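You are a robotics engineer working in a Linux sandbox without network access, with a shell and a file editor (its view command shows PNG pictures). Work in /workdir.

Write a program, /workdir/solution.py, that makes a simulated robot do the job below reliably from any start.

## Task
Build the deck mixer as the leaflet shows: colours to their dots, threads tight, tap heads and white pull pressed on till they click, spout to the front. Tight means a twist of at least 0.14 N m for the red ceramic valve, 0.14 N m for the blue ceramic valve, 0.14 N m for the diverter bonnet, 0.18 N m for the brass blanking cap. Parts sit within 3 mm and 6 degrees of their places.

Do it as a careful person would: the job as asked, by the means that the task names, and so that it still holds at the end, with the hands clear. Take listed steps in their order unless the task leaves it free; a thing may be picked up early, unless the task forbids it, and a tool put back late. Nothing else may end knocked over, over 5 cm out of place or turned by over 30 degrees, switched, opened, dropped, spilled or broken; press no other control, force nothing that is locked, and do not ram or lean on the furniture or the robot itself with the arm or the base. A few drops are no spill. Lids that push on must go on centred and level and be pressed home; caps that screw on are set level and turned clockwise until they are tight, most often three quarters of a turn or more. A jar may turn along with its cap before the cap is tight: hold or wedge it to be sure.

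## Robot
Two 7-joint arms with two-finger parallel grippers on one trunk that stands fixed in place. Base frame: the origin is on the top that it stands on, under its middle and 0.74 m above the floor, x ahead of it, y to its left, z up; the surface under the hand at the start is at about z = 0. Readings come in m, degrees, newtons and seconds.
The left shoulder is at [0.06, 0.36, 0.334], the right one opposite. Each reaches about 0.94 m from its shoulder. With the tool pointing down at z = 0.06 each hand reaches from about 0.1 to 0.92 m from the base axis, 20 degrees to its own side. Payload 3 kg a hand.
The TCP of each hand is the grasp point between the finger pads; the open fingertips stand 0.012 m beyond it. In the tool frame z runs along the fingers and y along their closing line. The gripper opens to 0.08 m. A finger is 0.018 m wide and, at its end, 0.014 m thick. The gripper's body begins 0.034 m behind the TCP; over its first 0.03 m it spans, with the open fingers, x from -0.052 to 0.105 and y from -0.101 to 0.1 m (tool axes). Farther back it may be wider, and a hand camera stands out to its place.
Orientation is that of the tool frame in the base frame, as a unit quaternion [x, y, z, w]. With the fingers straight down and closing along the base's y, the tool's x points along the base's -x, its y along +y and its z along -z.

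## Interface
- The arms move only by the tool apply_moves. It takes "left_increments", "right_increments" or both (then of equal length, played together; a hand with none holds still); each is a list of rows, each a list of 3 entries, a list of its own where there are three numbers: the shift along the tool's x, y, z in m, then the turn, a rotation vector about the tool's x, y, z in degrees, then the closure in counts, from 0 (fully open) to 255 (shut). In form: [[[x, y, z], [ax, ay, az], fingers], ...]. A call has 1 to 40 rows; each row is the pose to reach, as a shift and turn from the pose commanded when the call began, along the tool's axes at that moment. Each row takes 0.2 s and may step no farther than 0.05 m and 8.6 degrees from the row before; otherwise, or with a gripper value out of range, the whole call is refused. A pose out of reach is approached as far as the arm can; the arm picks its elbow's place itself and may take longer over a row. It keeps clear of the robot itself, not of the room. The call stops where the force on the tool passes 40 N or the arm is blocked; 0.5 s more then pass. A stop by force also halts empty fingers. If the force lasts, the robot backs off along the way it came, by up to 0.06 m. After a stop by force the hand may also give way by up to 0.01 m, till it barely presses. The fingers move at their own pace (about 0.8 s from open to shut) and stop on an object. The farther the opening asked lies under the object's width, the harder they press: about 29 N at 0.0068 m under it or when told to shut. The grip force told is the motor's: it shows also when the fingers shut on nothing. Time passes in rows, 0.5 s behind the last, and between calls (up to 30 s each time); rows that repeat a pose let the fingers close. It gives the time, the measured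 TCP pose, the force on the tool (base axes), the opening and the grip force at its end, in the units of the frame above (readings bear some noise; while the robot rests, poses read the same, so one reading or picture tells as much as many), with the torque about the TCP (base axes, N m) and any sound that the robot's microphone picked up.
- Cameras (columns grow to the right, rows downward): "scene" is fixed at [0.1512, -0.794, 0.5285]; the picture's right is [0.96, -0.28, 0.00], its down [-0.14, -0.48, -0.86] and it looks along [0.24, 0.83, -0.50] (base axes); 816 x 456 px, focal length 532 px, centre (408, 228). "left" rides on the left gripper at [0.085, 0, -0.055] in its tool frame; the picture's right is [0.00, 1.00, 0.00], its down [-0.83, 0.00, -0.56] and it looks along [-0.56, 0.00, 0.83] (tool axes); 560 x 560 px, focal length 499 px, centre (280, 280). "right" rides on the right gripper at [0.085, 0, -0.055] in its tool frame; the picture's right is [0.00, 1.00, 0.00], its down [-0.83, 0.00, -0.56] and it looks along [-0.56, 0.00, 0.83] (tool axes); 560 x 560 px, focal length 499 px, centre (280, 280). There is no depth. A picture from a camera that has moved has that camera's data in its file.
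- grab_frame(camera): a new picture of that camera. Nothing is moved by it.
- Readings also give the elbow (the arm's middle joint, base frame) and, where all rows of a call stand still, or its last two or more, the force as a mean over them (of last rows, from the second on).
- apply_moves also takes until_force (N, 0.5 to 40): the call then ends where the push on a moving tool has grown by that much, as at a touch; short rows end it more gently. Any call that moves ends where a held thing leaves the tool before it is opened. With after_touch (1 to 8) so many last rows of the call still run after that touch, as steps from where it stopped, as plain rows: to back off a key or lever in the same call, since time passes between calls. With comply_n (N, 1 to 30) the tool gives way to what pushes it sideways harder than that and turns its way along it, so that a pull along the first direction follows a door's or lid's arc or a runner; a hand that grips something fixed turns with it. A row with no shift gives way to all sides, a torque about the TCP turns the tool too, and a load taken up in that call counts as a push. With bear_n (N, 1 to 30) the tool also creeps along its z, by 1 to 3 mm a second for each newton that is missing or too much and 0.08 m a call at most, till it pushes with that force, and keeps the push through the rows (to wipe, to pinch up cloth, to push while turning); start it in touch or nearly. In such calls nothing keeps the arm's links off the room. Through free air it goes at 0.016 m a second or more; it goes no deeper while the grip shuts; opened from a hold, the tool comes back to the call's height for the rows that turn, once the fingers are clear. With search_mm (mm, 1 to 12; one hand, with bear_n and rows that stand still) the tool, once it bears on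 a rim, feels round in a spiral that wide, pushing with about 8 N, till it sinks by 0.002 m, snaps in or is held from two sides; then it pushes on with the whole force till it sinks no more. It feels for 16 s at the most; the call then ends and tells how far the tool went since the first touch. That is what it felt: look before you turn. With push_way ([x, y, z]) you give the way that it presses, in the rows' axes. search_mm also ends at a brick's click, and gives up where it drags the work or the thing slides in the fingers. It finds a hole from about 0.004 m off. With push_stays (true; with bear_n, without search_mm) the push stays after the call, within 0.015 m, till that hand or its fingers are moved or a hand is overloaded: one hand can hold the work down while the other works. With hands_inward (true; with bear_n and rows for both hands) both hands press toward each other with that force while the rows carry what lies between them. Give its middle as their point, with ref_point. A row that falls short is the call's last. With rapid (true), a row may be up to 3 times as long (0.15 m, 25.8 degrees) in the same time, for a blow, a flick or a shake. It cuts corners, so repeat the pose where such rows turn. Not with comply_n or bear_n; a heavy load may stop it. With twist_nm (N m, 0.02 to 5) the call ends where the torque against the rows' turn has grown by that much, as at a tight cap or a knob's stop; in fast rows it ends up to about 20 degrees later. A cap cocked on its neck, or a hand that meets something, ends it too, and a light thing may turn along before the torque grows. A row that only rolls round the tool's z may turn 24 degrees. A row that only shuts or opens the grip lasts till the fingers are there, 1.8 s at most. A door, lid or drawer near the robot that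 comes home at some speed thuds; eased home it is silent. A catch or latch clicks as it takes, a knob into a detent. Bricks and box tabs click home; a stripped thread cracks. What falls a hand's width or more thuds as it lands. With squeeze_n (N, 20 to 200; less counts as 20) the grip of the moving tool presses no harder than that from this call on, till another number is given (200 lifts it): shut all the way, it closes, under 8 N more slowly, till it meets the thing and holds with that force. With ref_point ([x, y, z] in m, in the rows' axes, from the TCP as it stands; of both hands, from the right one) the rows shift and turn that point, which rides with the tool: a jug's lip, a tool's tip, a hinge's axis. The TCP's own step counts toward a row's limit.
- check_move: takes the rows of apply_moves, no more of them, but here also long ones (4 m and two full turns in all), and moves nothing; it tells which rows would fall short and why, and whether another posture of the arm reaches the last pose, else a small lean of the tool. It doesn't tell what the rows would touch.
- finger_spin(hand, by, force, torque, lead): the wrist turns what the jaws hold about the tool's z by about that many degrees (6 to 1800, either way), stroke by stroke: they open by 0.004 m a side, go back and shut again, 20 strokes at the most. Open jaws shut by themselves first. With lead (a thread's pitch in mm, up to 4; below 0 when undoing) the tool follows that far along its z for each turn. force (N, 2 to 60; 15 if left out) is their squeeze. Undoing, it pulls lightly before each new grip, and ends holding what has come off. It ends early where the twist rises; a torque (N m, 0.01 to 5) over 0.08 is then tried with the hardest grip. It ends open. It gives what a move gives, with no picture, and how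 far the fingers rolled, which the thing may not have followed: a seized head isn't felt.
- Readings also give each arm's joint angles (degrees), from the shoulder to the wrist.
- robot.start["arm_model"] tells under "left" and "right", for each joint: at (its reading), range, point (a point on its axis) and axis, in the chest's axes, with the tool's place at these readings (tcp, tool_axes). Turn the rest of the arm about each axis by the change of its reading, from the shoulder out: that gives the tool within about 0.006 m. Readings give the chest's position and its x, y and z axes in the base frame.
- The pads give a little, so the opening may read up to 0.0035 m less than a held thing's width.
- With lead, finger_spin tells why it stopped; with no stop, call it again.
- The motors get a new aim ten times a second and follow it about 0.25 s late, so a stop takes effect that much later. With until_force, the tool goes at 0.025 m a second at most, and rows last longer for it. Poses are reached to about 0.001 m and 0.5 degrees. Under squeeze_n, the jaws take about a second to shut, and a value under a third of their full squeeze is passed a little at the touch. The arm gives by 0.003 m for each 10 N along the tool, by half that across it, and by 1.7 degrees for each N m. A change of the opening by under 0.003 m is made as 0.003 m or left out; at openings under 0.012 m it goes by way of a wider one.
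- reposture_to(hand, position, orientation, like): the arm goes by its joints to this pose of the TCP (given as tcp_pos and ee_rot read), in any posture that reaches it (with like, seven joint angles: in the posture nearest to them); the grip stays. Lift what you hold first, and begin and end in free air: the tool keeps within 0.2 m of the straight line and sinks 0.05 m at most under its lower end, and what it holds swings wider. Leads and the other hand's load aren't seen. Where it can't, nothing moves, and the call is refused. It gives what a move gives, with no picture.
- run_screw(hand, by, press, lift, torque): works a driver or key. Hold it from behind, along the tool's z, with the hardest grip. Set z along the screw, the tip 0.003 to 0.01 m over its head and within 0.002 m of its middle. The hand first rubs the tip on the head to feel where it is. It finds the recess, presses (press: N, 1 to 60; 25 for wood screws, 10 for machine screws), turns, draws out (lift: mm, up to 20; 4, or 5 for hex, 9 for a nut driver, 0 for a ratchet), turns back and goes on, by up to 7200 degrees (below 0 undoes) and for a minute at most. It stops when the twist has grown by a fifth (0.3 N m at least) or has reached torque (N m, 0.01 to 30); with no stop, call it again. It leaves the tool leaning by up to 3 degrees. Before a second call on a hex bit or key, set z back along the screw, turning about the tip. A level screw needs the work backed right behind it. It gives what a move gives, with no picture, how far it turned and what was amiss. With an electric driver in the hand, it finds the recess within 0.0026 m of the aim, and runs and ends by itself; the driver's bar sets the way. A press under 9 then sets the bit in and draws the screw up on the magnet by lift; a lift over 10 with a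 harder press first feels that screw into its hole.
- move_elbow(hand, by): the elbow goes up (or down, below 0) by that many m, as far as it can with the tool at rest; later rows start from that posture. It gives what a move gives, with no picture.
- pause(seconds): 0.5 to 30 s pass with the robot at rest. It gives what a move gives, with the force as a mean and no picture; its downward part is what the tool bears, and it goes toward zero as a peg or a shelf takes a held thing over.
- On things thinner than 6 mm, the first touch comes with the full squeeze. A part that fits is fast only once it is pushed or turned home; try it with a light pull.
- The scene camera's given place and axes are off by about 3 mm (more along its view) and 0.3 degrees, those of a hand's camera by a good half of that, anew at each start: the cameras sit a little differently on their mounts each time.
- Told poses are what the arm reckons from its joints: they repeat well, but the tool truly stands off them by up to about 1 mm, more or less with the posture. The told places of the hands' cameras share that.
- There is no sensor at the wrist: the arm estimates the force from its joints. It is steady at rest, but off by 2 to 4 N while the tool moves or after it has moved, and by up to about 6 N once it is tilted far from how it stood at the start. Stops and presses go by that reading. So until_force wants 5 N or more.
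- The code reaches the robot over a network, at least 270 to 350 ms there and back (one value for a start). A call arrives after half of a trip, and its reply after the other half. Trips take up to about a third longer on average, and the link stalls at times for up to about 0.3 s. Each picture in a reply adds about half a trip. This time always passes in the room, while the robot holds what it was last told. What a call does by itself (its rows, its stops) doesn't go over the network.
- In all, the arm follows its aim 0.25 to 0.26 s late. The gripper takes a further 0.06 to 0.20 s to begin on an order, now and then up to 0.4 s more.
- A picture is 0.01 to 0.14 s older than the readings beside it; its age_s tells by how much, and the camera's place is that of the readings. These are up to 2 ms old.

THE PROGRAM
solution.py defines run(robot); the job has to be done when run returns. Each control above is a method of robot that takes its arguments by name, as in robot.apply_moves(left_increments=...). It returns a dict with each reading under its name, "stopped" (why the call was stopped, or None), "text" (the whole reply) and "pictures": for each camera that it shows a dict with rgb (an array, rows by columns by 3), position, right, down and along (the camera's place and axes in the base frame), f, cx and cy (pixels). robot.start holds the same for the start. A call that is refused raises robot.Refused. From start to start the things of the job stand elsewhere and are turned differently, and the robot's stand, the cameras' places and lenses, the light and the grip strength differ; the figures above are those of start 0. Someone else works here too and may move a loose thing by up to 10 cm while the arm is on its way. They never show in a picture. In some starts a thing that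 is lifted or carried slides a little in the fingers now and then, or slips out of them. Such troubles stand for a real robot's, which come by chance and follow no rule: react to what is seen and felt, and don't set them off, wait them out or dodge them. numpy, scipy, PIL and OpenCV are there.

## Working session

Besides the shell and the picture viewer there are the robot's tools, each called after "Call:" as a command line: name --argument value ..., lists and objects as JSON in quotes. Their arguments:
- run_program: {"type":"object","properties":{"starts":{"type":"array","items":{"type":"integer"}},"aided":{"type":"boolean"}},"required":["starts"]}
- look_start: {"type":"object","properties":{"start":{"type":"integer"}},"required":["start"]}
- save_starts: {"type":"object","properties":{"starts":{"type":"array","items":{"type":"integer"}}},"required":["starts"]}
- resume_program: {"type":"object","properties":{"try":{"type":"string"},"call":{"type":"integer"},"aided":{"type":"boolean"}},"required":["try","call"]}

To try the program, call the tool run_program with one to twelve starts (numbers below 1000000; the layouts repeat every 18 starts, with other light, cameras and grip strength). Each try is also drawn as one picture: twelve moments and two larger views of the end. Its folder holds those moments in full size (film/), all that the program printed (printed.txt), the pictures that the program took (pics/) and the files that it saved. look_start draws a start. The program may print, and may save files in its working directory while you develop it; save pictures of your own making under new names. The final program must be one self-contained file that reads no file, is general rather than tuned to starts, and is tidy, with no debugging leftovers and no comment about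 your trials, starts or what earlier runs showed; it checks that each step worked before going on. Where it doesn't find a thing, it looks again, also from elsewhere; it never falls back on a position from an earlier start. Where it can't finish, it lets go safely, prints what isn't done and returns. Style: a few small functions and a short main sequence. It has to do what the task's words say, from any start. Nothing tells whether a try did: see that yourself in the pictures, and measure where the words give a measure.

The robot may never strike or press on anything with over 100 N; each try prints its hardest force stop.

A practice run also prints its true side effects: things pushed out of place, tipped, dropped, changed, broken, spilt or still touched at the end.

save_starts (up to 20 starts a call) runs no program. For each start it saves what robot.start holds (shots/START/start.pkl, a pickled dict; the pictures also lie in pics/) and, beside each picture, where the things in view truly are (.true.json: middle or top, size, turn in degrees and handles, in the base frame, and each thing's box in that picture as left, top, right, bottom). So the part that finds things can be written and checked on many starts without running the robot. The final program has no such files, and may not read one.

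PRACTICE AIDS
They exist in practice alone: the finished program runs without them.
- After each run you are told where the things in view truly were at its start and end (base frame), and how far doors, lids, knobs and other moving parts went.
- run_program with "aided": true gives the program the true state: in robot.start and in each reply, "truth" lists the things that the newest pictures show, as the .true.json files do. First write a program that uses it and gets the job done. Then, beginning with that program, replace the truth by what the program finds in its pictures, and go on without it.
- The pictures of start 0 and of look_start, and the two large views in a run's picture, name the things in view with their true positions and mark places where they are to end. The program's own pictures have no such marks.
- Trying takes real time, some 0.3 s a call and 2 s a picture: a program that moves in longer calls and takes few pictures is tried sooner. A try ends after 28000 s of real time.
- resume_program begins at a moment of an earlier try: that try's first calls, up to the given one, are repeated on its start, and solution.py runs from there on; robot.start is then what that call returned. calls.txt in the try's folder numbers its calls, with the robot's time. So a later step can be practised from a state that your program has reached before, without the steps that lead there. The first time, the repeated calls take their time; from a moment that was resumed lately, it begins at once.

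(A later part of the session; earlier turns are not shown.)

```bash
cd /workdir; ls; wc -l src/*.py; cat dev/build.sh
```

```text
dev
pics
runs
shots
solution.py
src
start0
   64 src/a_geom.py
  269 src/b_parts.py
  344 src/c_arm.py
  233 src/d_view.py
  277 src/e_find.py
  127 src/f_plan.py
  481 src/g_work.py
 1795 total
# usage: build.sh [dev]   -> solution.py (with dev logging when an argument is given)
cd /workdir && python3 - "$@" <<'PY'
import sys
text = ''.join(open('src/' + f + '.py').read() for f in 'a_geom b_parts c_arm d_view e_find f_plan g_work'.split())
text = text.replace('#LOOKS\n', open('dev/looks.txt').read())
for extra in sys.argv[1:]:
    text += '\n' + open('dev/' + extra + '.py').read()
open('solution.py', 'w').write(text)
PY
python3 -c "import solution" && wc -l solution.py
```

```bash
cd /workdir; cat src/g_work.py
```

```text
# ------------------------------------------------------------------ looking

VANTAGES = [(0.34, 0.0), (0.3, -0.03), (0.33, 0.03)]  # where the cameras sweep over the bench: x, and a shift in y


def look(arm):
    return View(arm.call('grab_frame', camera=arm.hand)['pictures'][arm.hand], arm)


def examine(arm, find, thorough=False):
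    """What `find` makes of the hand's picture; if it finds nothing, or to be thorough, with pictures from either side."""
    p, R, views = arm.p, arm.R, [look(arm)]
    found = None if thorough else find(views)
    if found:
        return found
    for shift in (-0.05 * R[:, 1], 0.05 * R[:, 1]):
        if arm.can_shift(shift):
            arm.move(p + shift, R, speed=0.1, settle=2)
            views.append(look(arm))
            arm.move(p, R, speed=0.1, settle=2)
    return find(views)


def sweep(bench):
    """Pictures of the whole bench from above, each time from other places. They also calibrate the cameras."""
    (x, shift), views = VANTAGES[bench.sweeps % len(VANTAGES)], []
    bench.sweeps += 1
    middle = bench.mat[0][1] if bench.mat else -0.04
    for arm, ys in zip(bench.arms, np.linspace(0.49, -0.49, 8).reshape(2, 4) + middle + shift):
        poses = [(np.array([x, y, 0.42]) - tool(0, pitch) @ CAMERA_PLACE, tool(0, pitch))
                 for pitch, way in ((-22, 1), (-50, -1)) for y in ys[::way]]
        if not any(arm.go(posture) for _, posture in arm.postures(poses[::-1])[:2]):
            raise Trouble('no clear way to look at the bench')
        arm.set_opening(0.08)
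        arm.stay(3)
        for pose in poses:
            arm.move(*pose, settle=2)
            views.append(look(arm))
        arm.camera_shift = arm.camera_shift + np.median([camera_error(view) for view in views[-len(poses):]], 0)
        arm.mat_tone = mat_tone(views[-len(poses):])
    return views


def survey(bench):
    """Finds the mat, the body, the leaflet and the parts that are still to be fitted; looks again if any is missing."""
    wanted = [step.kind for step in STEPS[len(bench.fitted):]]
    for _ in range(2):
        views = sweep(bench)
        bench.mat = find_mat(views)
        bench.body = find_body(views, bench)
        bench.leaflet = find_leaflet(views, bench)
        bench.loose = find_parts(views, bench, wanted)
        bench.holder = next((part.foot for part in bench.loose if part.kind is SPOUT and not part.lies), bench.holder)
        bench.update()
        if len(bench.loose) == len(wanted):
            break


def check_grip(arm, *or_else):
    """Makes sure that the fingers still hold their part, as thought or else in one of these ways, and notes how."""
    held = arm.held if arm.held.kind is SPOUT else in_fingers(look(arm), [arm.held, *or_else])  # its foot is out of sight
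    if not held or arm.opening < 0.003:
        raise Trouble(f'the {arm.held.kind.name} is not in the fingers as it should be')
    arm.held = held


def check_body(arm, others=(), thorough=False):
    if not examine(arm, lambda views: relocate_body(views, arm.bench, others), thorough):
        raise Trouble('the mixer body is not where it was')


# ------------------------------------------------------------------ handling parts

SQUEEZE = 30
SHY = 0.005  # planned poses stop this far over a surface; the rest of the way is felt


def reach(bench, options, taking=None):
    """Brings an arm to the hover pose of the best option that it truly reaches, and returns that option; or None."""
    options = list(options)
    for _ in range(5):
        bench.update(without=taking)
        plan = cheapest(bench, options)
        bench.update()
        if plan is None:
            break
        option, arm = plan.option, plan.option.arm
        if arm.go(plan.posture) and arm.reaches(plan.way + [(option.p, option.R)]):
            if not arm.held:
                arm.set_opening(option.opening)
            arm.move(*plan.way[-1], speed=0.1, settle=3)
            arm.way_out = plan.way[::-1]
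            return option
        arm.failures.append((option.p, option.R))


def must(option, what):
    if option is None:
        raise Trouble(f'no arm has a clear way to {what}')
    return option


def close_in(arm, p, R, back=HOVER, leeway=0.003):
    """Goes from the hover pose along the fingers to this pose, slowly at the end."""
    arm.way_out[0] = (p - R[:, 2] * back, R)
    arm.move(p - R[:, 2] * 0.034, R, speed=0.06)
    if not arm.move(p - R[:, 2] * 0.004, R, speed=0.025, until_force=10):
        arm.move(p, R, speed=0.008, settle=1, until_force=10)
    if np.linalg.norm(arm.p - p) > leeway:
        arm.failures.append((p, R))
        raise Trouble('the fingers do not get to their place')


def back_off(arm):
    arm.move(*arm.way_out[0], speed=0.08, settle=2)


def let_go(arm, slack=0.008):
    arm.held = None
    arm.set_opening(arm.opening + slack)
    arm.stay(3)


def squared(held):
    """The part as the flat pads leave it: centred between them, and along them or across them."""
    axis = unit(held.axis * ([0, 1, 0] if abs(held.axis[1]) > 0.7 else [1, 0, 1]))
    return held.aligned(axis, held.middle * [1, abs(held.middle[1]) > 0.03, 1])  # only a spout's arch is held off its middle


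def take(bench, part, costs):
    """Picks a loose part up and returns the arm; or None, if a close look shows that it needs another grasp."""
    kind = part.kind
    option = must(reach(bench, grasp_options(bench, part, costs), part)
                  or reach(bench, grasp_options(bench, part, costs, fine=True), part), 'the ' + kind.name)
    arm, tricky = option.arm, part.tilt > 1 or angle(option.R[:, 2], -UP) > 15
    seen = examine(arm, lambda views: seen_closely(views, bench, part), tricky)
    if not seen:
        raise Trouble(f'the {kind.name} is not where it was')
    bench.loose[bench.loose.index(part)] = seen
    pointer = 0 if kind is SPOUT else 2
    spin = turn(UP, (heading(seen.axes[:, pointer]) - heading(part.axes[:, pointer])) * (part.lies or kind is SPOUT))
    p, R = seen.middle + spin @ (option.p - part.middle), spin @ option.R
    p[2] += max(0, 0.0015 - headroom(bench, p, R, option.opening)[0])
    bench.update(without=seen)
    gap = hand_clearance(p, R, hand_boxes(option.opening), near(bench, p))[0]
    if np.linalg.norm(p - option.p) > 0.012 or angle(seen.axis, part.axis) > 15 or gap < 0.001:
        return None
    if not arm.reaches([(p - R[:, 2] * option.back, R), (p, R)]):
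        arm.failures.append((p, R))
        return None
    close_in(arm, p, R, option.back)
    arm.shut(SQUEEZE)
    as_met = seen.seen_from(arm.p, arm.R)
    arm.held = squared(as_met)
    bench.loose.remove(seen)
    back_off(arm)
    check_grip(arm, as_met)
    return arm


def free_spots(bench):
    """Flat places on the bench, far from other things and handy for both arms; the best come first."""
    spots = lattice(np.arange(0.2, 0.5, 0.015), np.arange(-0.36, 0.361, 0.015), [0.0])
    room = np.minimum(cKDTree(bench.points[:, :2]).query(spots[:, :2])[0], np.abs(bench.mat_depth(spots)) + 0.02)
    spots[:, 2] = bench.ground(spots)
    chosen = []
    for i in np.argsort(0.05 * np.linalg.norm(spots - [0.36, 0, 0], axis=1) - np.minimum(room, 0.075)):
        if room[i] > 0.038 and all(np.linalg.norm(spots[i] - other) > 0.06 for other in chosen):
            chosen.append(spots[i])
    return chosen[:10]


def next_grasp_cost(bench, part, costs):
    """What it would cost to take the part so that it is a step nearer to being fitted."""
    plan = cheapest(bench, grasp_options(bench, part, costs, limit=REGRASP * (1 + part.lies)))
    return plan.cost if plan else 4 * REGRASP


def at_rest(bench, part, level):
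    """The part as it comes to rest, lying or standing, when it is let go just over the ground."""
    part = part.aligned(unit(part.axis * [1, 1, 0]) if level else UP, part.middle)
    part.foot[2] += bench.ground(part.middle) - part.points[:, 2].min()
    return part


def resting_options(arm, costs, level, leeway):
    """Poses that set the held part down on a free spot, about upright or level, where it can well be taken anew."""
    bench, held, opening, ahead = arm.bench, arm.held, arm.opening + 0.012, {}
    tilts = {pitch: abs(held.carried_by(0, tool(0, pitch)).tilt - 90 * level) for pitch in range(-60, 46, 3)}
    for spot in free_spots(bench):
        for yaw, pitch in lattice(range(-180, 180, 30), [pitch for pitch, tilt in tilts.items() if tilt < leeway]):
            R = tool(yaw, pitch)
            part = held.carried_by(0, R)
            p = spot - (part.points.mean(0) if level else part.foot) * [1, 1, 0] - UP * part.points[:, 2].min()
            fall = max(0, *([0.001, 0.004] - headroom(bench, p, R, opening)))  # where the hand gets to the ground first
            if fall < (0.008 if level else 0.002):
                key = (*spot, yaw * level)
                if key not in ahead:
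                    ahead[key] = next_grasp_cost(bench, at_rest(bench, held.carried_by(p, R), level), costs)
                yield Option(8 * tilts[pitch] + 20 * fall / MM + ahead[key], arm, p + UP * (SHY + fall), R, opening, HOVER, arm.load)


def put_down(arm, costs):
    """Sets the held part down where it can be taken anew: upright if the hand can lean that far."""
    bench = arm.bench
    bench.update()
    options = (reach(bench, resting_options(arm, costs, *way)) for way in ((False, 20), (True, 25), (True, 90)))
    option = must(next(filter(None, options), None), 'a free spot')
    arm.move(option.p + UP * 0.008, option.R, speed=0.05)
    arm.move(option.p - UP * 0.008, option.R, speed=0.008, until_force=6)
    part = arm.held.carried_by(arm.p, arm.R)
    bench.loose.append(at_rest(bench, part, part.lies))
    let_go(arm, 0.012)
    back_off(arm)


# ------------------------------------------------------------------ fitting parts

def fitting_options(arm, held, foot):
    """Poses that hold the part upright with its foot at this place; a leaning hand brings it in over the others."""
    upright, yaws = swing(held.axis, -UP), range(-180, 180, 15)
    if held.kind is SPOUT and not held.lies:
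        yaws = [heading(arm.bench.body[1][:, 0]) - heading(tool(0) @ upright @ held.axes[:, 0])]
    for yaw in yaws:
        R = tool(yaw) @ upright
        yield Option(abs(yaw) / 10, arm, foot - R @ held.foot + UP * SHY, R, held.kind.width + 0.008, rise=HOVER * held.lies)


def release_point(bench, step, held):
    """Where the held part's foot is let go: on its rest, or as near to that as the fingers can follow."""
    return bench.on_body(step.site, max(step.rest, step.rim + 2 + (FINGERTIP - held.foot[2]) / MM))


def site_options(arm, step):
    """Poses at the step's site, as if the arm brought the part there."""
    held = Part(step.kind, UP * step.kind.grip, tool(180 * (step.kind is SPOUT)))
    return list(fitting_options(arm, held, release_point(arm.bench, step, held)))


def fitting_costs(bench, step):
    """What it would cost each arm to fit the step's part; at REGRASP it had better leave that to the other arm."""
    plans = [cheapest(bench, site_options(arm, step)) for arm in bench.arms]
    costs = [plan.cost if plan else 1000 for plan in plans]
    return {arm: min(REGRASP, 1 + 2.5 * (cost - min(costs))) for arm, cost in zip(bench.arms, costs)}


def fetch(bench, step):
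    """Has an arm hold the step's part ready to be fitted; it is put down and taken anew as often as that needs."""
    bench.update()
    costs = fitting_costs(bench, step)
    for _ in range(7):
        parts = [part for part in bench.loose if part.kind is step.kind]
        if not parts:
            raise Trouble(f'no {step.kind.name} is to be seen')
        arm = take(bench, min(parts, key=lambda part: np.linalg.norm(part.foot - bench.on_body(step.site))), costs)
        if arm:
            askew = angle(arm.held.axis, -UP)
            if askew < 78 if step.kind is SPOUT else askew < 6 and costs[arm] < REGRASP:
                return arm
            put_down(arm, costs)
    raise Trouble(f'the {step.kind.name} cannot be got upright into the fingers')


def insert(arm, step):
    """Lowers the held part into its place; where it catches on an edge, the hand feels for the way in or aims anew."""
    bench = arm.bench
    option = must(reach(bench, fitting_options(arm, arm.held, release_point(bench, step, arm.held))), 'the mixer body')
    for _ in range(3):
        check_grip(arm)
        check_body(arm, thorough=step.kind is SPOUT)
        foot = release_point(bench, step, arm.held)
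        option = max(fitting_options(arm, arm.held, foot), key=lambda o: np.trace(o.R.T @ option.R))
        p, R, travel = option.p - UP * SHY, option.R, bench.on_body(step.site, step.top)[2] - foot[2]
        arm.way_out[0] = (option.p + UP * HOVER, R)
        arm.move(*arm.way_out[0])
        arm.move(p + UP * (travel + 0.005), R, speed=0.04, settle=2, until_force=12)
        arm.move(p - UP * 0.001, R, speed=0.008, until_force=8)
        highest = p[2] + (play(step) - 0.5) * MM
        if arm.p[2] > highest:
            arm.stay(5, bear_n=8, search_mm=6 if arm.held.lies else 3, push_way=(-UP @ R).tolist())
        if arm.p[2] < highest:
            arm.way_out[0] = (p - R[:, 2] * (HOVER + SHY), R)
            return
        back_off(arm)
    raise Trouble(f'the {step.kind.name} does not go in')


def play(step):
    """How many mm too high the step's part may seem to be; more for those that cannot catch just over their seats."""
    return 7 if step.kind in (SPOUT, SHROUD) else 3


def inspect(arm, step):
    """Books the step's part as the hovering hand sees it: fitted, if it has come to rest in its place, or else loose again."""
    bench = arm.bench
    part = examine(arm, lambda views: on_site(views, bench, step), step.kind is SPOUT)
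    if part:
        square = part.tilt < 8 and (step.kind is not SPOUT or abs(heading(part.axes[:, 0])) < 5)
        if square and part.foot[2] < (step.rest + play(step)) * MM or step.kind is SEAL:
            bench.fitted.append(Part(step.kind, np.r_[np.array(step.site) * MM, part.foot[2]], np.eye(3)))
        else:
            bench.loose.append(part.carried_by(*bench.body))
    return part


def place(bench, step):
    """Puts the step's part in its place, and sees that it sits there."""
    count = len(bench.fitted)
    for _ in range(4):
        arm = fetch(bench, step)
        insert(arm, step)
        sideways, part = arm.held.lies, arm.held.carried_by(arm.p, arm.R)
        let_go(arm)
        back_off(arm)
        if sideways:  # a fallen spout is first stood in its boss, and then taken from above
            bench.loose.append(part)
        elif not inspect(arm, step):
            raise Trouble(f'the {step.kind.name} is not to be seen in its place')
        if len(bench.fitted) > count:
            return
    raise Trouble(f'the {step.kind.name} does not settle in its place')


def rolled_from(start, now):
    """By how many degrees a tool that points down has turned clockwise."""
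    return (heading(start[:, 0]) - heading(now[:, 0]) + 90) % 360 - 90


def twist_borne(arm, opening):
    """Leans on the thread by a few degrees and lets go. Returns the twist that it bore."""
    def twists(degrees):
        for _ in range(5):
            arm.roll(degrees, 1)
            yield arm.read('ft_torque')[2]

    loaded = np.mean(list(twists(1.5)))
    arm.set_opening(opening)
    arm.stay(3)
    return loaded - np.mean(list(twists(0)))


def screw(bench, step):
    """Turns the part clockwise, stroke by stroke, till it has repeatedly borne well over the twist that makes it tight."""
    opening, height = 2 * step.kind.radius + 0.008, step.seat + min(step.kind.grip / MM, 20)  # a valve by its hexagon
    option = must(reach(bench, [
        Option(abs(yaw - stroke / 2) / 10 + 120 - stroke, arm, bench.on_body(step.site, height + 3), tool(yaw), opening,
               sweep=stroke + 8) for stroke in (120, 60) for yaw in range(-180, 180, 6) for arm in bench.arms]), 'the thread')
    arm, R, stroke, rolled, spares = option.arm, option.R, option.sweep - 8, 0, []
    check_body(arm)
    p = bench.on_body(step.site, height)
    close_in(arm, p, R, leeway=0.004)
    for _ in range(45):
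        arm.shut(170 * step.twist + 6 * (len(spares) > 1))  # a grip that slips before the thread is overstrained
        idle = arm.read('ft_torque')[2]
        stiff = arm.roll(stroke - rolled, 8, twist_nm=0.3) or arm.read('ft_torque')[2] - idle > 0.16
        rolled = (rolled_from(R, arm.R) + 4) % 60 - 4  # going back by sixths keeps the jaws on flats
        spare = twist_borne(arm, opening) - step.twist if stiff else 0
        if spare > 0.04:
            spares.append(spare)
        arm.set_opening(opening)
        arm.stay(2)
        arm.roll(rolled - rolled_from(R, arm.R), 16)
        if np.linalg.norm(arm.p - p) > 0.0012 or angle(arm.R[:, 2], -UP) > 0.8:
            arm.move(p, R @ turn(UP, rolled), settle=1)
        if len(spares) > 1 and sum(spares) > 0.22:
            return arm
    raise Trouble(f'the {step.kind.name} does not get tight')


def clicked(bench):
    return any('snap' in arm.heard for arm in bench.arms)


def press(bench, step):
    """Presses the part home with the fingertips, harder and harder till it clicks; a seal lightly, with one finger."""
    opening, aside, forces = (0.04, 0.026, [8]) if step.kind is SEAL else (0, 0, [12, 18, 24, 30])
    top = max(step.rim, step.rest + step.kind.height / MM) + FINGERTIP / MM
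    option = must(reach(bench, [
        Option(abs(yaw) / 10, arm, bench.on_body(step.site, top + 6) - tool(yaw)[:, 1] * aside, tool(yaw), opening)
        for yaw in range(-180, 180, 15) for arm in bench.arms]), 'the ' + step.kind.name)
    arm, R = option.arm, option.R
    check_body(arm)
    p = bench.on_body(step.site, top) - R[:, 1] * aside
    close_in(arm, p + UP * 0.004, R, leeway=0.006)
    arm.move(p - UP * 0.005, R, speed=0.008, until_force=7)
    for force in forces:
        if not clicked(bench):
            arm.stay(8, bear_n=force)
    if step.kind is not SEAL and not clicked(bench):
        raise Trouble(f'the {step.kind.name} does not click')
    return arm


def drive_home(bench, step):
    """Screws or presses the part down onto its seat where it needs that, and sees that it got there."""
    if step.rest == step.seat and bench.fitted[-1].foot[2] < (step.seat + play(step)) * MM:
        return
    arm = screw(bench, step) if step.twist else press(bench, step)
    back_off(arm)
    bench.fitted.pop()
    part = inspect(arm, step)
    if not part or part.foot[2] > (step.seat + play(step)) * MM or part.tilt > 8:
        raise Trouble(f'the {step.kind.name} is not down on its seat')


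# ------------------------------------------------------------------ the job

# Heights in mm: `top` is where the part's foot may first meet something, `rim` what stops the fingers,
# `rest` where the part comes to rest when let go, and `seat` where it has to end. `twist` makes a thread tight.
Step = namedtuple('Step', 'kind site top rim rest seat twist', defaults=(0,))
STEPS = [Step(SEAL, HOT, 52, 52, 36, 36), Step(SEAL, COLD, 52, 52, 36, 36),
         Step(RED_VALVE, HOT, 52, 52, 51, 46, 0.14), Step(BLUE_VALVE, COLD, 52, 52, 51, 46, 0.14),
         Step(PISTON, DIVERTER, 54, 54, 36, 36), Step(CHECK, OUTLET, 53, 53, 36, 36),
         Step(BONNET, DIVERTER, 79, 0, 48, 44, 0.14), Step(CAP, OUTLET, 60, 0, 47.5, 43, 0.18),
         Step(SHROUD, HOT, 91, 0, 36, 36), Step(SHROUD, COLD, 91, 0, 36, 36),
         Step(RED_HEAD, HOT, 91, 0, 83, 78), Step(BLUE_HEAD, COLD, 91, 0, 83, 78), Step(PULL, DIVERTER, 79, 0, 72, 71),
         Step(SPOUT, MIDDLE, 61, 0, 36, 36)]


def free_hands(bench):
    """Backs the hands out of what they were at, and puts down whatever they still hold."""
    for arm in bench.arms:
        if not arm.held or arm.opening < 0.003:
            let_go(arm)
        if arm.way_out:
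            back_off(arm)
        if arm.held:
            put_down(arm, dict.fromkeys(bench.arms, 1))


def take_stock(bench, step):
    """After a mishap: sees whether the step's part is on its site, and if not, surveys the bench anew."""
    option = bench.leaflet and reach(bench, [option for arm in bench.arms for option in site_options(arm, step)])
    if not (option and inspect(option.arm, step)):
        survey(bench)


def carry_out(bench, number, step):
    """Does one step of the leaflet, with fresh tries after mishaps. Tells whether it is done."""
    for arm in bench.arms:
        arm.heard = ''
    for attempt in range(9):
        try:
            if attempt:
                free_hands(bench)
                del bench.fitted[number:]
            if attempt or not number:
                take_stock(bench, step)
            if len(bench.fitted) == number:
                place(bench, step)
            drive_home(bench, step)
            return True
        except (Trouble, ValueError, cv2.error) as trouble:  # the last two come of pictures that make no sense
            print(f'{step.kind.name}: {trouble}')
    return False


def stand_back(bench):
    """Frees the hands and parks the arms, as far as that can be done safely."""
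    for action in [lambda: free_hands(bench)] + [lambda arm=arm: arm.travel(PARKED) for arm in bench.arms]:
        try:
            action()
        except Trouble as trouble:
            print(f'standing back: {trouble}')


def run(robot):
    bench, readings = Bench(), dict(robot.start)
    bench.arms = [Arm(robot, hand, readings, bench) for hand in ('left', 'right')]
    for arm in bench.arms:  # up over the leaflet, and back from it
        high = arm.p * [1, 1, 0] + UP * 0.36
        arm.way_out = [(high, arm.R), (np.minimum(high, [0.46, 1, 1]), arm.R)]
    for number, step in enumerate(STEPS):
        if not carry_out(bench, number, step):
            print('Not done:', ', '.join(step.kind.name for step in STEPS[number:]))
            break
    else:
        print('The mixer is built.')
    stand_back(bench)
```

```bash
cd /workdir; cat src/f_plan.py
```

```text
# ------------------------------------------------------------------ choosing grasps

HOVER = 0.06  # the hand looks from this far back along its fingers before it closes in
REGRASP = 300  # what it costs to have to put a part down and take it anew
# A pose for an arm to work in. It closes in from `back` with this opening and load, sinks by `rise`, and may roll by `sweep`.
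Option = namedtuple('Option', 'cost arm p R opening back load sweep rise', defaults=(HOVER, (), 0, 0))
# The arm travels to `posture`; from there it goes straight through the poses of `way`, the last being the hover.
Plan = namedtuple('Plan', 'cost option posture way')


def near(bench, p):
    return bench.points[np.linalg.norm(bench.points - p, axis=1) < 0.35]


def way_in(bench, option, posture):
    """A roomy posture from which a straight line leads to the hover pose, and that line; or None."""
    arm, R = option.arm, option.R
    hover = option.p + UP * option.rise - R[:, 2] * option.back
    shoulder = min((a.chain.point[0] for a in (arm, arm.other)), key=lambda s: np.linalg.norm(s - hover))
    away, boxes = heading(hover - shoulder), hand_boxes(option.opening, option.load)
    for swerve, rise in ((0, 0.6), (-40, 0.6), (40, 0.6), (0, 1.5), (-75, 0.6), (75, 0.6)):
        q, direction = posture[None], turn(UP, away + swerve) @ unit(np.array([1, 0, rise]))
        for p in hover + np.arange(0, 0.25, 0.015)[:, None] * direction:
            q, good = arm.chain.solve(p, R, q)
            gap = arm.link_clearance(q, PARKED)[0]
            if not good[0] or gap < 0 or hand_clearance(p, R, boxes, near(bench, p))[0] < 0.004:
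                break
            if gap >= ROOMY:
                return q[0], [(p, R), (hover, R)]


def wary(option):
    """The option, made dearer for each time that its arm has failed there; the more so, the more alike the hand was turned."""
    unlike = [3 - np.trace(R.T @ option.R) for p, R in option.arm.failures if np.linalg.norm(p - option.p) < 0.03]
    return option._replace(cost=option.cost + sum(60 + 400 / (1 + 15 * k) for k in unlike))


def cheapest(bench, options):
    """A plan for the best option that keeps clear of everything, or None."""
    best, gaps = Plan(np.inf, None, None, None), {}
    for option in sorted(map(wary, options), key=first):
        cost, arm, p, R, opening, back, load, sweep, rise = option
        if cost + 10 > best.cost:
            break
        poses = [(p, R @ turn(UP, roll)) for roll in np.arange(sweep, 0, -10)]
        poses += [(p + UP * rise * (k > 0) - R[:, 2] * back * k, R) for k in (0, 0.1, 0.25, 0.5, 1)]
        key = (p.tobytes(), R.tobytes(), back, sweep)
        if key not in gaps:
            gaps[key] = hand_clearance(*zip(*poses), hand_boxes(opening, load), near(bench, p)).min()
        cost += np.interp(gaps[key], [0.002, 0.006, 0.012], [150, 30, 0])
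        if gaps[key] > 0.002 and cost + 10 < best.cost:
            for strain, posture in arm.postures(poses[:-4:5] + poses[-1:])[:2]:
                entry = way_in(bench, option, posture) if cost + strain < best.cost else None
                if entry:
                    best = Plan(cost + strain, option, *entry)
    return best if best.option else None


def headroom(bench, p, R, opening):
    """How far the fingers, and the rest of the hand, are above the ground."""
    corners = hand_floor(p, R, hand_boxes(opening))[0]
    height = corners[:, 2] - MAT_TOP * (bench.mat_depth(corners) > -0.012)
    return np.array([height[len(HAND_BOXES):].min(), height[:len(HAND_BOXES)].min()])


def stands_flat(bench, part):
    return part.tilt < 5 and abs(bench.mat_depth(part.foot)) > part.kind.base + 0.001


def standing_grasps(bench, part, fine):
    """Grasps as (cost, p, R, opening); those without cost hold the part ready to be fitted."""
    kind, opening, inverted = part.kind, 2 * part.kind.radius + (0.012 if fine else 0.014), part.tilt > 90
    foot, axis = (part.foot + part.axis * kind.height, -part.axis) if inverted else (part.foot, part.axis)
    pitches = range(-45, 40, 5) if fine else (0, -12, 12, -22, 22, -32, 32, -42)
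    for yaw, pitch in lattice(range(-180, 180, 5 if fine else 15), pitches):
        R, p = tool(yaw, pitch), foot + axis * (kind.grip - FINGERTIP) + UP * FINGERTIP
        tipping = 1000 * abs(R[:, 1] @ axis)  # jaws that close across a lean can flip the part
        if pitch == 0 and stands_flat(bench, part):
            yield 0, p, R, opening
        elif not inverted:
            yield REGRASP + angle(R[:, 2], -axis) + tipping, p, R, opening
        elif abs(pitch) > 20:  # so that it can be laid on its side
            yield 3 * REGRASP - 3 * abs(pitch) + tipping, p, R, opening


def lying_grasps(part, fine):
    """Grasps across a lying part, leaning so far toward its top that it can be stood up; or others, just to move it."""
    kind, skews = part.kind, range(-36, 37, 6) if fine else range(-24, 25, 12)
    for quarter, skew, pitch in lattice((0, 90, 180, 270), skews, range(-48, 37, 6)):
        R = tool(heading(part.axis) + quarter + skew, pitch)
        slack, moving = 0.014 + 0.02 * np.sin(np.radians(abs(skew))), 2 * REGRASP + 3 * abs(skew) + abs(pitch)
        askew = angle(R[:, 2], -part.axis) - (40 if quarter == 0 else 48)  # what no lean of the hand makes up for
        if quarter % 180 == 0 and askew < 16 and skew == 0:
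            yield REGRASP + 6 * max(askew, 0), part.foot + part.axis * kind.side_grip, R, 2 * kind.radius + slack
        elif pitch % 12 == 0 and quarter % 180 == 0:
            for share, extra in ((1, 0), (0.35, 80), (0, 160))[:1 + 2 * fine]:
                yield moving + extra, part.foot + part.axis * kind.side_grip * share, R, 2 * kind.radius + slack
        elif pitch % 12 == 0:
            yield moving + 60, part.middle, R, kind.height + slack + 0.004


def spout_grasps(spout):
    """Grasps of the spout's riser from above; if it has fallen, leaning toward its foot, or others just to move it."""
    if not spout.lies:
        return [(0, spout.foot + spout.axes @ [-0.005, 0, SPOUT.grip], spout.axes @ tool(yaw), 0.04) for yaw in (180, 0)]
    grasps = [(REGRASP + 8 * (30 - pitch), 0, z, 0, pitch) for z in (76, 66) for pitch in (30, 27, 24)]
    grasps += [(3 * REGRASP + abs(z - 80), x, z, yaw + 90 * (x < 0), 0)
               for x, z in ((0, 76), (0, 60), (0, 45), (0, 14), (-45, 115), (-62, 115)) for yaw in (0, 180)]
    return [(cost, spout.foot + spout.axes @ [x, 0, z] * MM, tool(heading(-spout.axis) + yaw, pitch), 0.036)
            for cost, x, z, yaw, pitch in grasps]


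def grasp_options(bench, part, fitting_costs, fine=False, limit=np.inf):
    """The arms' options for taking the part; an arm that cannot fit it will have to put it down for the other."""
    if part.kind is SPOUT:
        grasps = spout_grasps(part)
    else:
        grasps = lying_grasps(part, fine) if part.lies else standing_grasps(bench, part, fine)
    for cost, p, R, opening in (grasp for grasp in grasps if grasp[0] < limit):
        fingers, rest = headroom(bench, p, R, opening)
        rise = max(0, 0.0015 - fingers)
        if rest + rise > 0.004:
            for arm, fitting in fitting_costs.items():
                for back, extra in ((HOVER, 0), (0.036, 40)) if fitting < limit else ():
                    yield Option((cost or fitting) + extra + 3000 * rise * (not part.lies), arm, p + UP * rise, R, opening, back)
```

```bash
cd /workdir; cat src/e_find.py
```

```text
# ------------------------------------------------------------------ finding things

PITCH = 0.002
PLAN = np.stack(np.meshgrid(np.arange(-0.03, 0.66, PITCH), np.arange(-0.82, 0.82, PITCH), 0, indexing='ij'), -1)[:, :, 0]
ROBOT_FEET = [np.r_[ring(0.08, 0, 40), ring(0.07, 0.2, 16), lattice(np.arange(-0.16, 0.02, 0.01), [-0.102, 0.102], [0, 0.015])]
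              + (0.06, y, 0) for y in (-0.36, 0.36)] + [np.r_[ring(0.056, 0, 30), ring(0.056, 0.13, 16)]]
PLANAR = np.array([1, 1, 0, 0, 0, 0.2])


def overhead(views, channel, height):
    """A plan of the bench: the evidence at this height, as a mean over the views that see each place."""
    points = PLAN + UP * height
    count = sum(view.clear[view.cells(points)] for view in views)
    return sum(view.odds(points, channel) for view in views) / np.maximum(count, 1)


def disc(diameter):
    return cv2.getStructuringElement(cv2.MORPH_ELLIPSE, (int(diameter / PITCH) | 1,) * 2)


def largest_patch(mask):
    labels, stats = cv2.connectedComponentsWithStats(cv2.morphologyEx(np.uint8(mask), cv2.MORPH_OPEN, disc(0.01)))[1:3]
    if len(stats) < 2:
        raise Trouble('the mat or the mixer body is not in view')
    return PLAN[labels == 1 + stats[1:, cv2.CC_STAT_AREA].argmax()]


def best_views(views, point, count=4):
    """The views that have the point in plain sight, the most central first."""
    around = point + ring(0.012, 0, 4)
    return sorted((view for view in views if view.clear[view.cells(around)].all()),
                  key=lambda view: angle(point - view.eye, view.axes[2]))[:count]


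def fit_outline(views, outlines, p, R):
    """The pose on the bench at which these straight edges lie on the pictures' edges."""
    points, tangents = map(np.concatenate, zip(*(along_lines(corners, 0.003) for corners in outlines)))
    for spread in (8, 3):
        shift, spin, _ = snap([sight(view, p + points @ R.T, tangents @ R.T) for view in views], np.eye(3), spread * PLANAR)
        p, R = shift + spin @ p, spin @ R
    return p, R


def find_mat(views):
    box = cv2.boxPoints(cv2.minAreaRect(np.float32(largest_patch(overhead(views, MAT, MAT_TOP) > 0)[:, :2])))
    short, long = sorted((box[1] - box[0], box[2] - box[1]), key=np.linalg.norm)
    if np.abs([np.linalg.norm(short), np.linalg.norm(long)] - 2 * MAT_HALF).max() > 0.03:
        raise Trouble('the mat is not wholly in view')
    corners = np.array([(1, 1, 1), (1, -1, 1), (-1, -1, 1), (-1, 1, 1), (1, 1, 1)]) * [*MAT_HALF, MAT_TOP]
    return fit_outline(views, [corners], np.r_[box.mean(0), 0], turn(UP, heading(short * np.sign(short[0]))))


def body_by_colours(views, bench, p, R):
    """A score, and the pose near this one at which the body and its fitted parts match the pictures' colours best."""
    skin = np.concatenate([part.skin for part in FEATURES + bench.fitted] + [painted(DECK_TOP - UP * MM, 'chrome')])
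    return search(views, skin, DECK_MIDDLE, p, R, np.array([8, 8, 0, 0, 0, 3]))


def body_by_edges(views, bench, p, R, spreads, others=()):
    """The share of the body's edges that the pictures show, and the pose near this one at which they do."""
    for spread in spreads:
        parts, hiding = ([part.carried_by(p, R) for part in group] for group in (FEATURES + bench.fitted, others))
        shift, spin, met = fit_edges(views, parts, np.eye(3), spread, hiding)
        p, R = shift + spin @ p, spin @ R
    return met, p, R


def find_body(views, bench):
    blob = largest_patch((overhead(views, MAT, DECK * MM) < 0.3) & (bench.mat_depth(PLAN) > 0.02))
    yaw, views = heading(np.linalg.svd(blob - blob.mean(0), full_matrices=False)[2][0]), best_views(views, blob.mean(0), 6)
    _, p, R = max((body_by_colours(views, bench, blob.mean(0) - R @ DECK_MIDDLE, R)
                   for R in (turn(UP, yaw - 90), turn(UP, yaw + 90))), key=first)
    met, p, R = body_by_edges(views, bench, p, R, [2 * PLANAR])
    if met < 0.3:
        raise Trouble('the mixer body is not in view')
    return p, R


def find_leaflet(views, bench):
    """The leaflet's lower edge; it leans somewhere behind the mat."""
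    skin, (centre, R) = painted(LEAFLET, 'paper'), bench.mat
    places = centre + lattice(np.arange(0.14, 0.3, 0.02), np.arange(-0.3, 0.31, 0.03), [0]) @ R.T
    places = places[np.argsort(np.linalg.norm(places - places.mean(0), axis=1))]
    p = places[match(views, skin, places, np.tile(R, (len(places), 1, 1))).argmax()]
    edge_and_frame = [np.array([(1, -side), (foot, -side), (foot, side), (1, side)]) @ SHEET for foot, side in ((0, 1), (0.04, 0.95))]
    return fit_outline(views, edge_and_frame, *search(views, skin, np.zeros(3), p, R, 15 * PLANAR)[1:])


def disregard_fixtures(views, bench):
    leaflet = bench.leaflet[0] + np.r_[LEAFLET[::7], LEAFLET[::7] * [1.45, 1, 0]] * [1, 1.02, 1] @ bench.leaflet[1].T
    deck = np.r_[DECK_TOP[::3], DECK_TOP[::3] * [1, 1, 0.2]]
    body = [bench.body[0] + piece @ bench.body[1].T for piece in (deck[deck[:, 0] < 0.033], deck[deck[:, 0] > 0.03])]
    for view in views:
        view.disregard(~view.covered(bench.mat[0] + TABLE))
        for points in [leaflet] + body + ROBOT_FEET:
            view.disregard(view.covered(points))
        for part in bench.assembly:
            view.disregard(view.covered(part.points), keep=())


def small_things(views):
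    """Places where something no wider than a part stands out from the ground."""
    filled = np.max([-overhead(views, BARE, height) for height in (0.008, 0.018, 0.028, 0.04)], 0)
    filled = cv2.GaussianBlur(filled, (0, 0), 2)
    small = cv2.GaussianBlur(cv2.morphologyEx(filled, cv2.MORPH_TOPHAT, disc(0.07)), (0, 0), 2)
    peaks = (small >= cv2.dilate(small, disc(0.036))) & (small > 0.65)
    return PLAN[peaks][np.argsort(-small[peaks])][:45]


def dropped(bench, kind, p, R):
    """The poses, lowered till they touch the ground, and a loss that favours those that lie low."""
    points = p[:, None] + kind.hull @ np.swapaxes(R, 1, 2)
    p = p + UP * (bench.ground(points) - points[..., 2]).max(1, keepdims=True)
    return p, R, 15 * (p[:, 2] + R[:, 2, 2] * kind.height / 2)


def stood(bench, kind, p, R):
    """The poses of a part that stands on one of its ends; over the mat's edge it tips toward the table."""
    middle, way_up = p + R[:, :, 2] * kind.height / 2, np.sign(R[0, 2, 2])
    base = kind.corners[kind.corners[:, 1] == (0 if way_up > 0 else kind.height), 0].max()
    depth = bench.mat_depth(middle)
    inward = unit(np.stack([bench.mat_depth(middle + step) - depth for step in np.eye(3) * MM], 1))
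    tilt = np.arcsin(np.minimum(MAT_TOP / (base + np.abs(depth)), 0.6))
    tilt *= (depth < 0) & (depth + tilt * kind.height / 2 > -base)
    R = Rotation.from_rotvec(np.cross(inward, UP) * tilt[:, None]).as_matrix() @ np.diag([1, way_up, way_up])
    return dropped(bench, kind, middle - R[:, :, 2] * kind.height / 2, R)[0], R, 0


def resting_skin(kind, axes):
    return SPOUT.in_holder if kind is SPOUT and axes[2, 2] > 0.7 else kind.skin


def settled(views, bench, part):
    """A score, and the part where it rests and matches the pictures' colours best."""
    kind, tilt = part.kind, 10 * part.lies
    rest = dropped if part.lies or kind is SPOUT else stood
    score, *pose = search(views, resting_skin(kind, part.axes), UP * kind.height / 2, part.foot, part.axes,
                          np.array([3, 3, 0, tilt, tilt, 12]), lambda p, R: rest(bench, kind, p, R))
    return score, Part(kind, *pose)


def attitudes(kind):
    """The ways in which a part may rest, in groups: standing, upside down, and lying in any direction."""
    round_about = [turn(UP, yaw) for yaw in range(0, 360, 15 if kind is SPOUT else 30)]
    if kind is SPOUT:
        return [[R @ tip for R in round_about] for tip in (SPOUT.LEAN, turn([1, 0, 0], 90), turn([1, 0, 0], -90))]
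    inverted = [[turn([1, 0, 0], 180)]] * (kind not in (SEAL, CHECK))
    return [[np.eye(3)]] + inverted + [[R @ turn([0, 1, 0], 90) for R in half] for half in (round_about[:6], round_about[6:])]


def guesses(views, bench, place, kind):
    """How a part of this kind may rest at about this place: (score, part) for each group of attitudes, the best first."""
    shifts = lattice(*[[0, -1, 1, -2, 2, -3, 3]] * 2, [0]) * max(0.004, 0.3 * kind.radius)

    def guess(R):
        p, Rs = place + shifts - R[:, 2] * kind.height / 2, np.tile(R, (len(shifts), 1, 1))
        p[:, 2] = dropped(bench, kind, p[:1], Rs[:1])[0][0, 2]
        scores = match(views[:3], resting_skin(kind, R), p, Rs)
        return scores.max(), Part(kind, p[scores.argmax()], R)

    return sorted((max(map(guess, group), key=first) for group in attitudes(kind)), key=first, reverse=True)


def sharpened(views, bench, part):
    """The share of the part's edges that the pictures show, and the part where they show it."""
    flat = min(part.tilt, 180 - part.tilt) < 1 and abs(bench.mat_depth(part.middle) + 0.002) > part.kind.radius + 0.003
    holder = [Part(HOLDER, part.foot, np.eye(3))] * (part.kind is SPOUT and not part.lies)
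    spread = (2.5, 2.5, 0, 0, 0, 0) if flat or holder else (2, 2, 0.8, 6, 6, 6)
    *motion, met = fit_edges(views, [part] + holder, np.eye(3), spread)
    return met, part.carried_by(*motion)


def swivelled(views, spout):
    """The spout, turned about its foot to where the pictures show its arch."""
    arch = SPOUT.skin[SPOUT.skin[:, 0] < -0.02]
    return Part(SPOUT, *search(views, arch, np.zeros(3), spout.foot, spout.axes, np.array([0, 0, 0, 0, 0, 5]))[1:])


def recognised(views, bench, guessed):
    """The guess that the pictures bear out best: a score for its colours and edges, the share of edges met, and the part."""
    fits = []
    for score, part in (settled(views, bench, part) for score, part in guessed if score > 0.4 * guessed[0][0] > 0):
        met, part = sharpened(views, bench, part)
        fits.append((score * met ** 2, met, part))
    return max(fits, key=first, default=(0, 0, None))


def seen_closely(views, bench, part):
    """The part as close pictures show it, where it was expected or near there; None if they do not."""
    disregard_fixtures(views, bench)
    fits = [sharpened(views, bench, part)]
    if part.kind is not SPOUT:
        _, met, other = recognised(views, bench, guesses(views, bench, part.middle * [1, 1, 0], part.kind))
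        fits.append((met - 0.06, other))
    elif part.lies:
        fits.append(sharpened(views, bench, settled(views, bench, part)[1]))
    met, best = max(fits, key=first)
    if met > 0.33:
        return swivelled(views, best) if part.kind is SPOUT and not part.lies else best


def find_parts(views, bench, wanted):
    """The wanted kinds' parts, as far as they are seen; the best matches claim their kinds and places first."""
    disregard_fixtures(views, bench)
    fixed = cKDTree(np.r_[bench.body[0] + DECK_TOP @ bench.body[1].T, bench.leaflet[0] + LEAFLET @ bench.leaflet[1].T][:, :2])
    queue, parts = [], []
    for place in small_things(views):
        seeing = best_views(views, place + UP * 0.015)
        for kind in dict.fromkeys(wanted) if seeing else ():
            guessed = guesses(seeing, bench, place, kind)
            queue.append((0.7 * guessed[0][0], guessed[0][1], (seeing, bench, guessed)))  # the most that it may come to
    while queue:
        queue.sort(key=first)
        score, part, unchecked = queue.pop()
        apart = fixed.query(part.middle[:2])[0] > 0.005 and all(
            np.linalg.norm((part.middle - other.middle)[:2]) > 0.8 * (part.kind.radius + other.kind.radius) for other in parts)
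        if score < 60 or not apart or sum(other.kind is part.kind for other in parts) == wanted.count(part.kind):
            continue
        if unchecked:
            score, met, part = recognised(*unchecked)
            queue += [(score, part, None)] * bool(met > 0.36)
        else:
            parts.append(part)
    return parts


def relocate_body(views, bench, others=()):
    """Corrects the body's place by close pictures, which takes up the error of the arm's present posture too."""
    p, R, narrow, wide = bench.body[0] * [1, 1, 0], bench.body[1], (2, 2, 0.7, 0, 0, 0.5), (5, 5, 0, 0, 0, 4)
    fits = [body_by_edges(views, bench, p, R, spreads, others) for spreads in ([narrow], [wide, narrow])]
    if max(map(first, fits)) < 0.55:
        fits.append(body_by_edges(views, bench, *body_by_colours(views, bench, p, R)[1:], [wide, narrow], others))
    met, p, R = max(fits, key=first)
    if met > 0.42:
        bench.body = p, R
    return met > 0.42


def in_fingers(view, expected):
    """Where the picture shows the held part in the tool's frame; it may have slid or swung. None if it is not there."""
    view.held, fits = [], []
    for held in expected:
        for slide, swing in lattice((0, 0.004), (0, 1)):
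            part = held.carried_by(view.p - UP * slide, view.R)
            *motion, met = fit_edges([view], [part], view.R, (1.5, 0.7, 3, swing, 3 * swing, 2 * swing))
            fits.append((met - 0.04 * swing, part.carried_by(*motion)))
    met, part = max(fits, key=first)
    return part.seen_from(view.p, view.R) if met > 0.3 else None


def colour_share(views, part, others):
    """How much of the part's visible skin has the right colour in the pictures."""
    skin, hits = part.skin[::5], []
    for view in views:
        seen = skin[view.sees(skin[:, :3], others + [part])]
        hits += list(view.odds(seen[:, :3], shown_as(seen, view.eye, UP)) > 0.5)
    return np.sum(hits) / max(len(hits), 20)


def on_site(views, bench, step):
    """The step's part as the pictures show it on its site, in the body's frame; None if they do not."""
    axes, fits = SPOUT.LEAN if step.kind is SPOUT else np.eye(3), []
    if not relocate_body(views, bench, [Part(step.kind, np.r_[step.site, step.rest] * MM, axes)]):
        return None
    for height in {step.seat, *(step.rest + rise for rise in (0, 5, 10, 16))}:
        part = Part(step.kind, np.r_[step.site, height] * MM, axes).carried_by(*bench.body)
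        *motion, met = fit_edges(views, [part], np.eye(3), (0.6, 0.6, 2, 1.5, 1.5, 0), bench.assembly)
        part = part.carried_by(*motion)
        if part.foot[2] > (step.seat - 3) * MM:
            fits.append((met + colour_share(views, part, bench.assembly), met, part))
    least = 0.48 if step.kind is SPOUT else 0  # its bare boss looks much like its collar
    fits = [(met, part) for sureness, met, part in fits if sureness > 1.25 and met > least]
    if fits:
        part = max(fits, key=first)[1]
        return (swivelled(views, part) if step.kind is SPOUT else part).seen_from(*bench.body)
```

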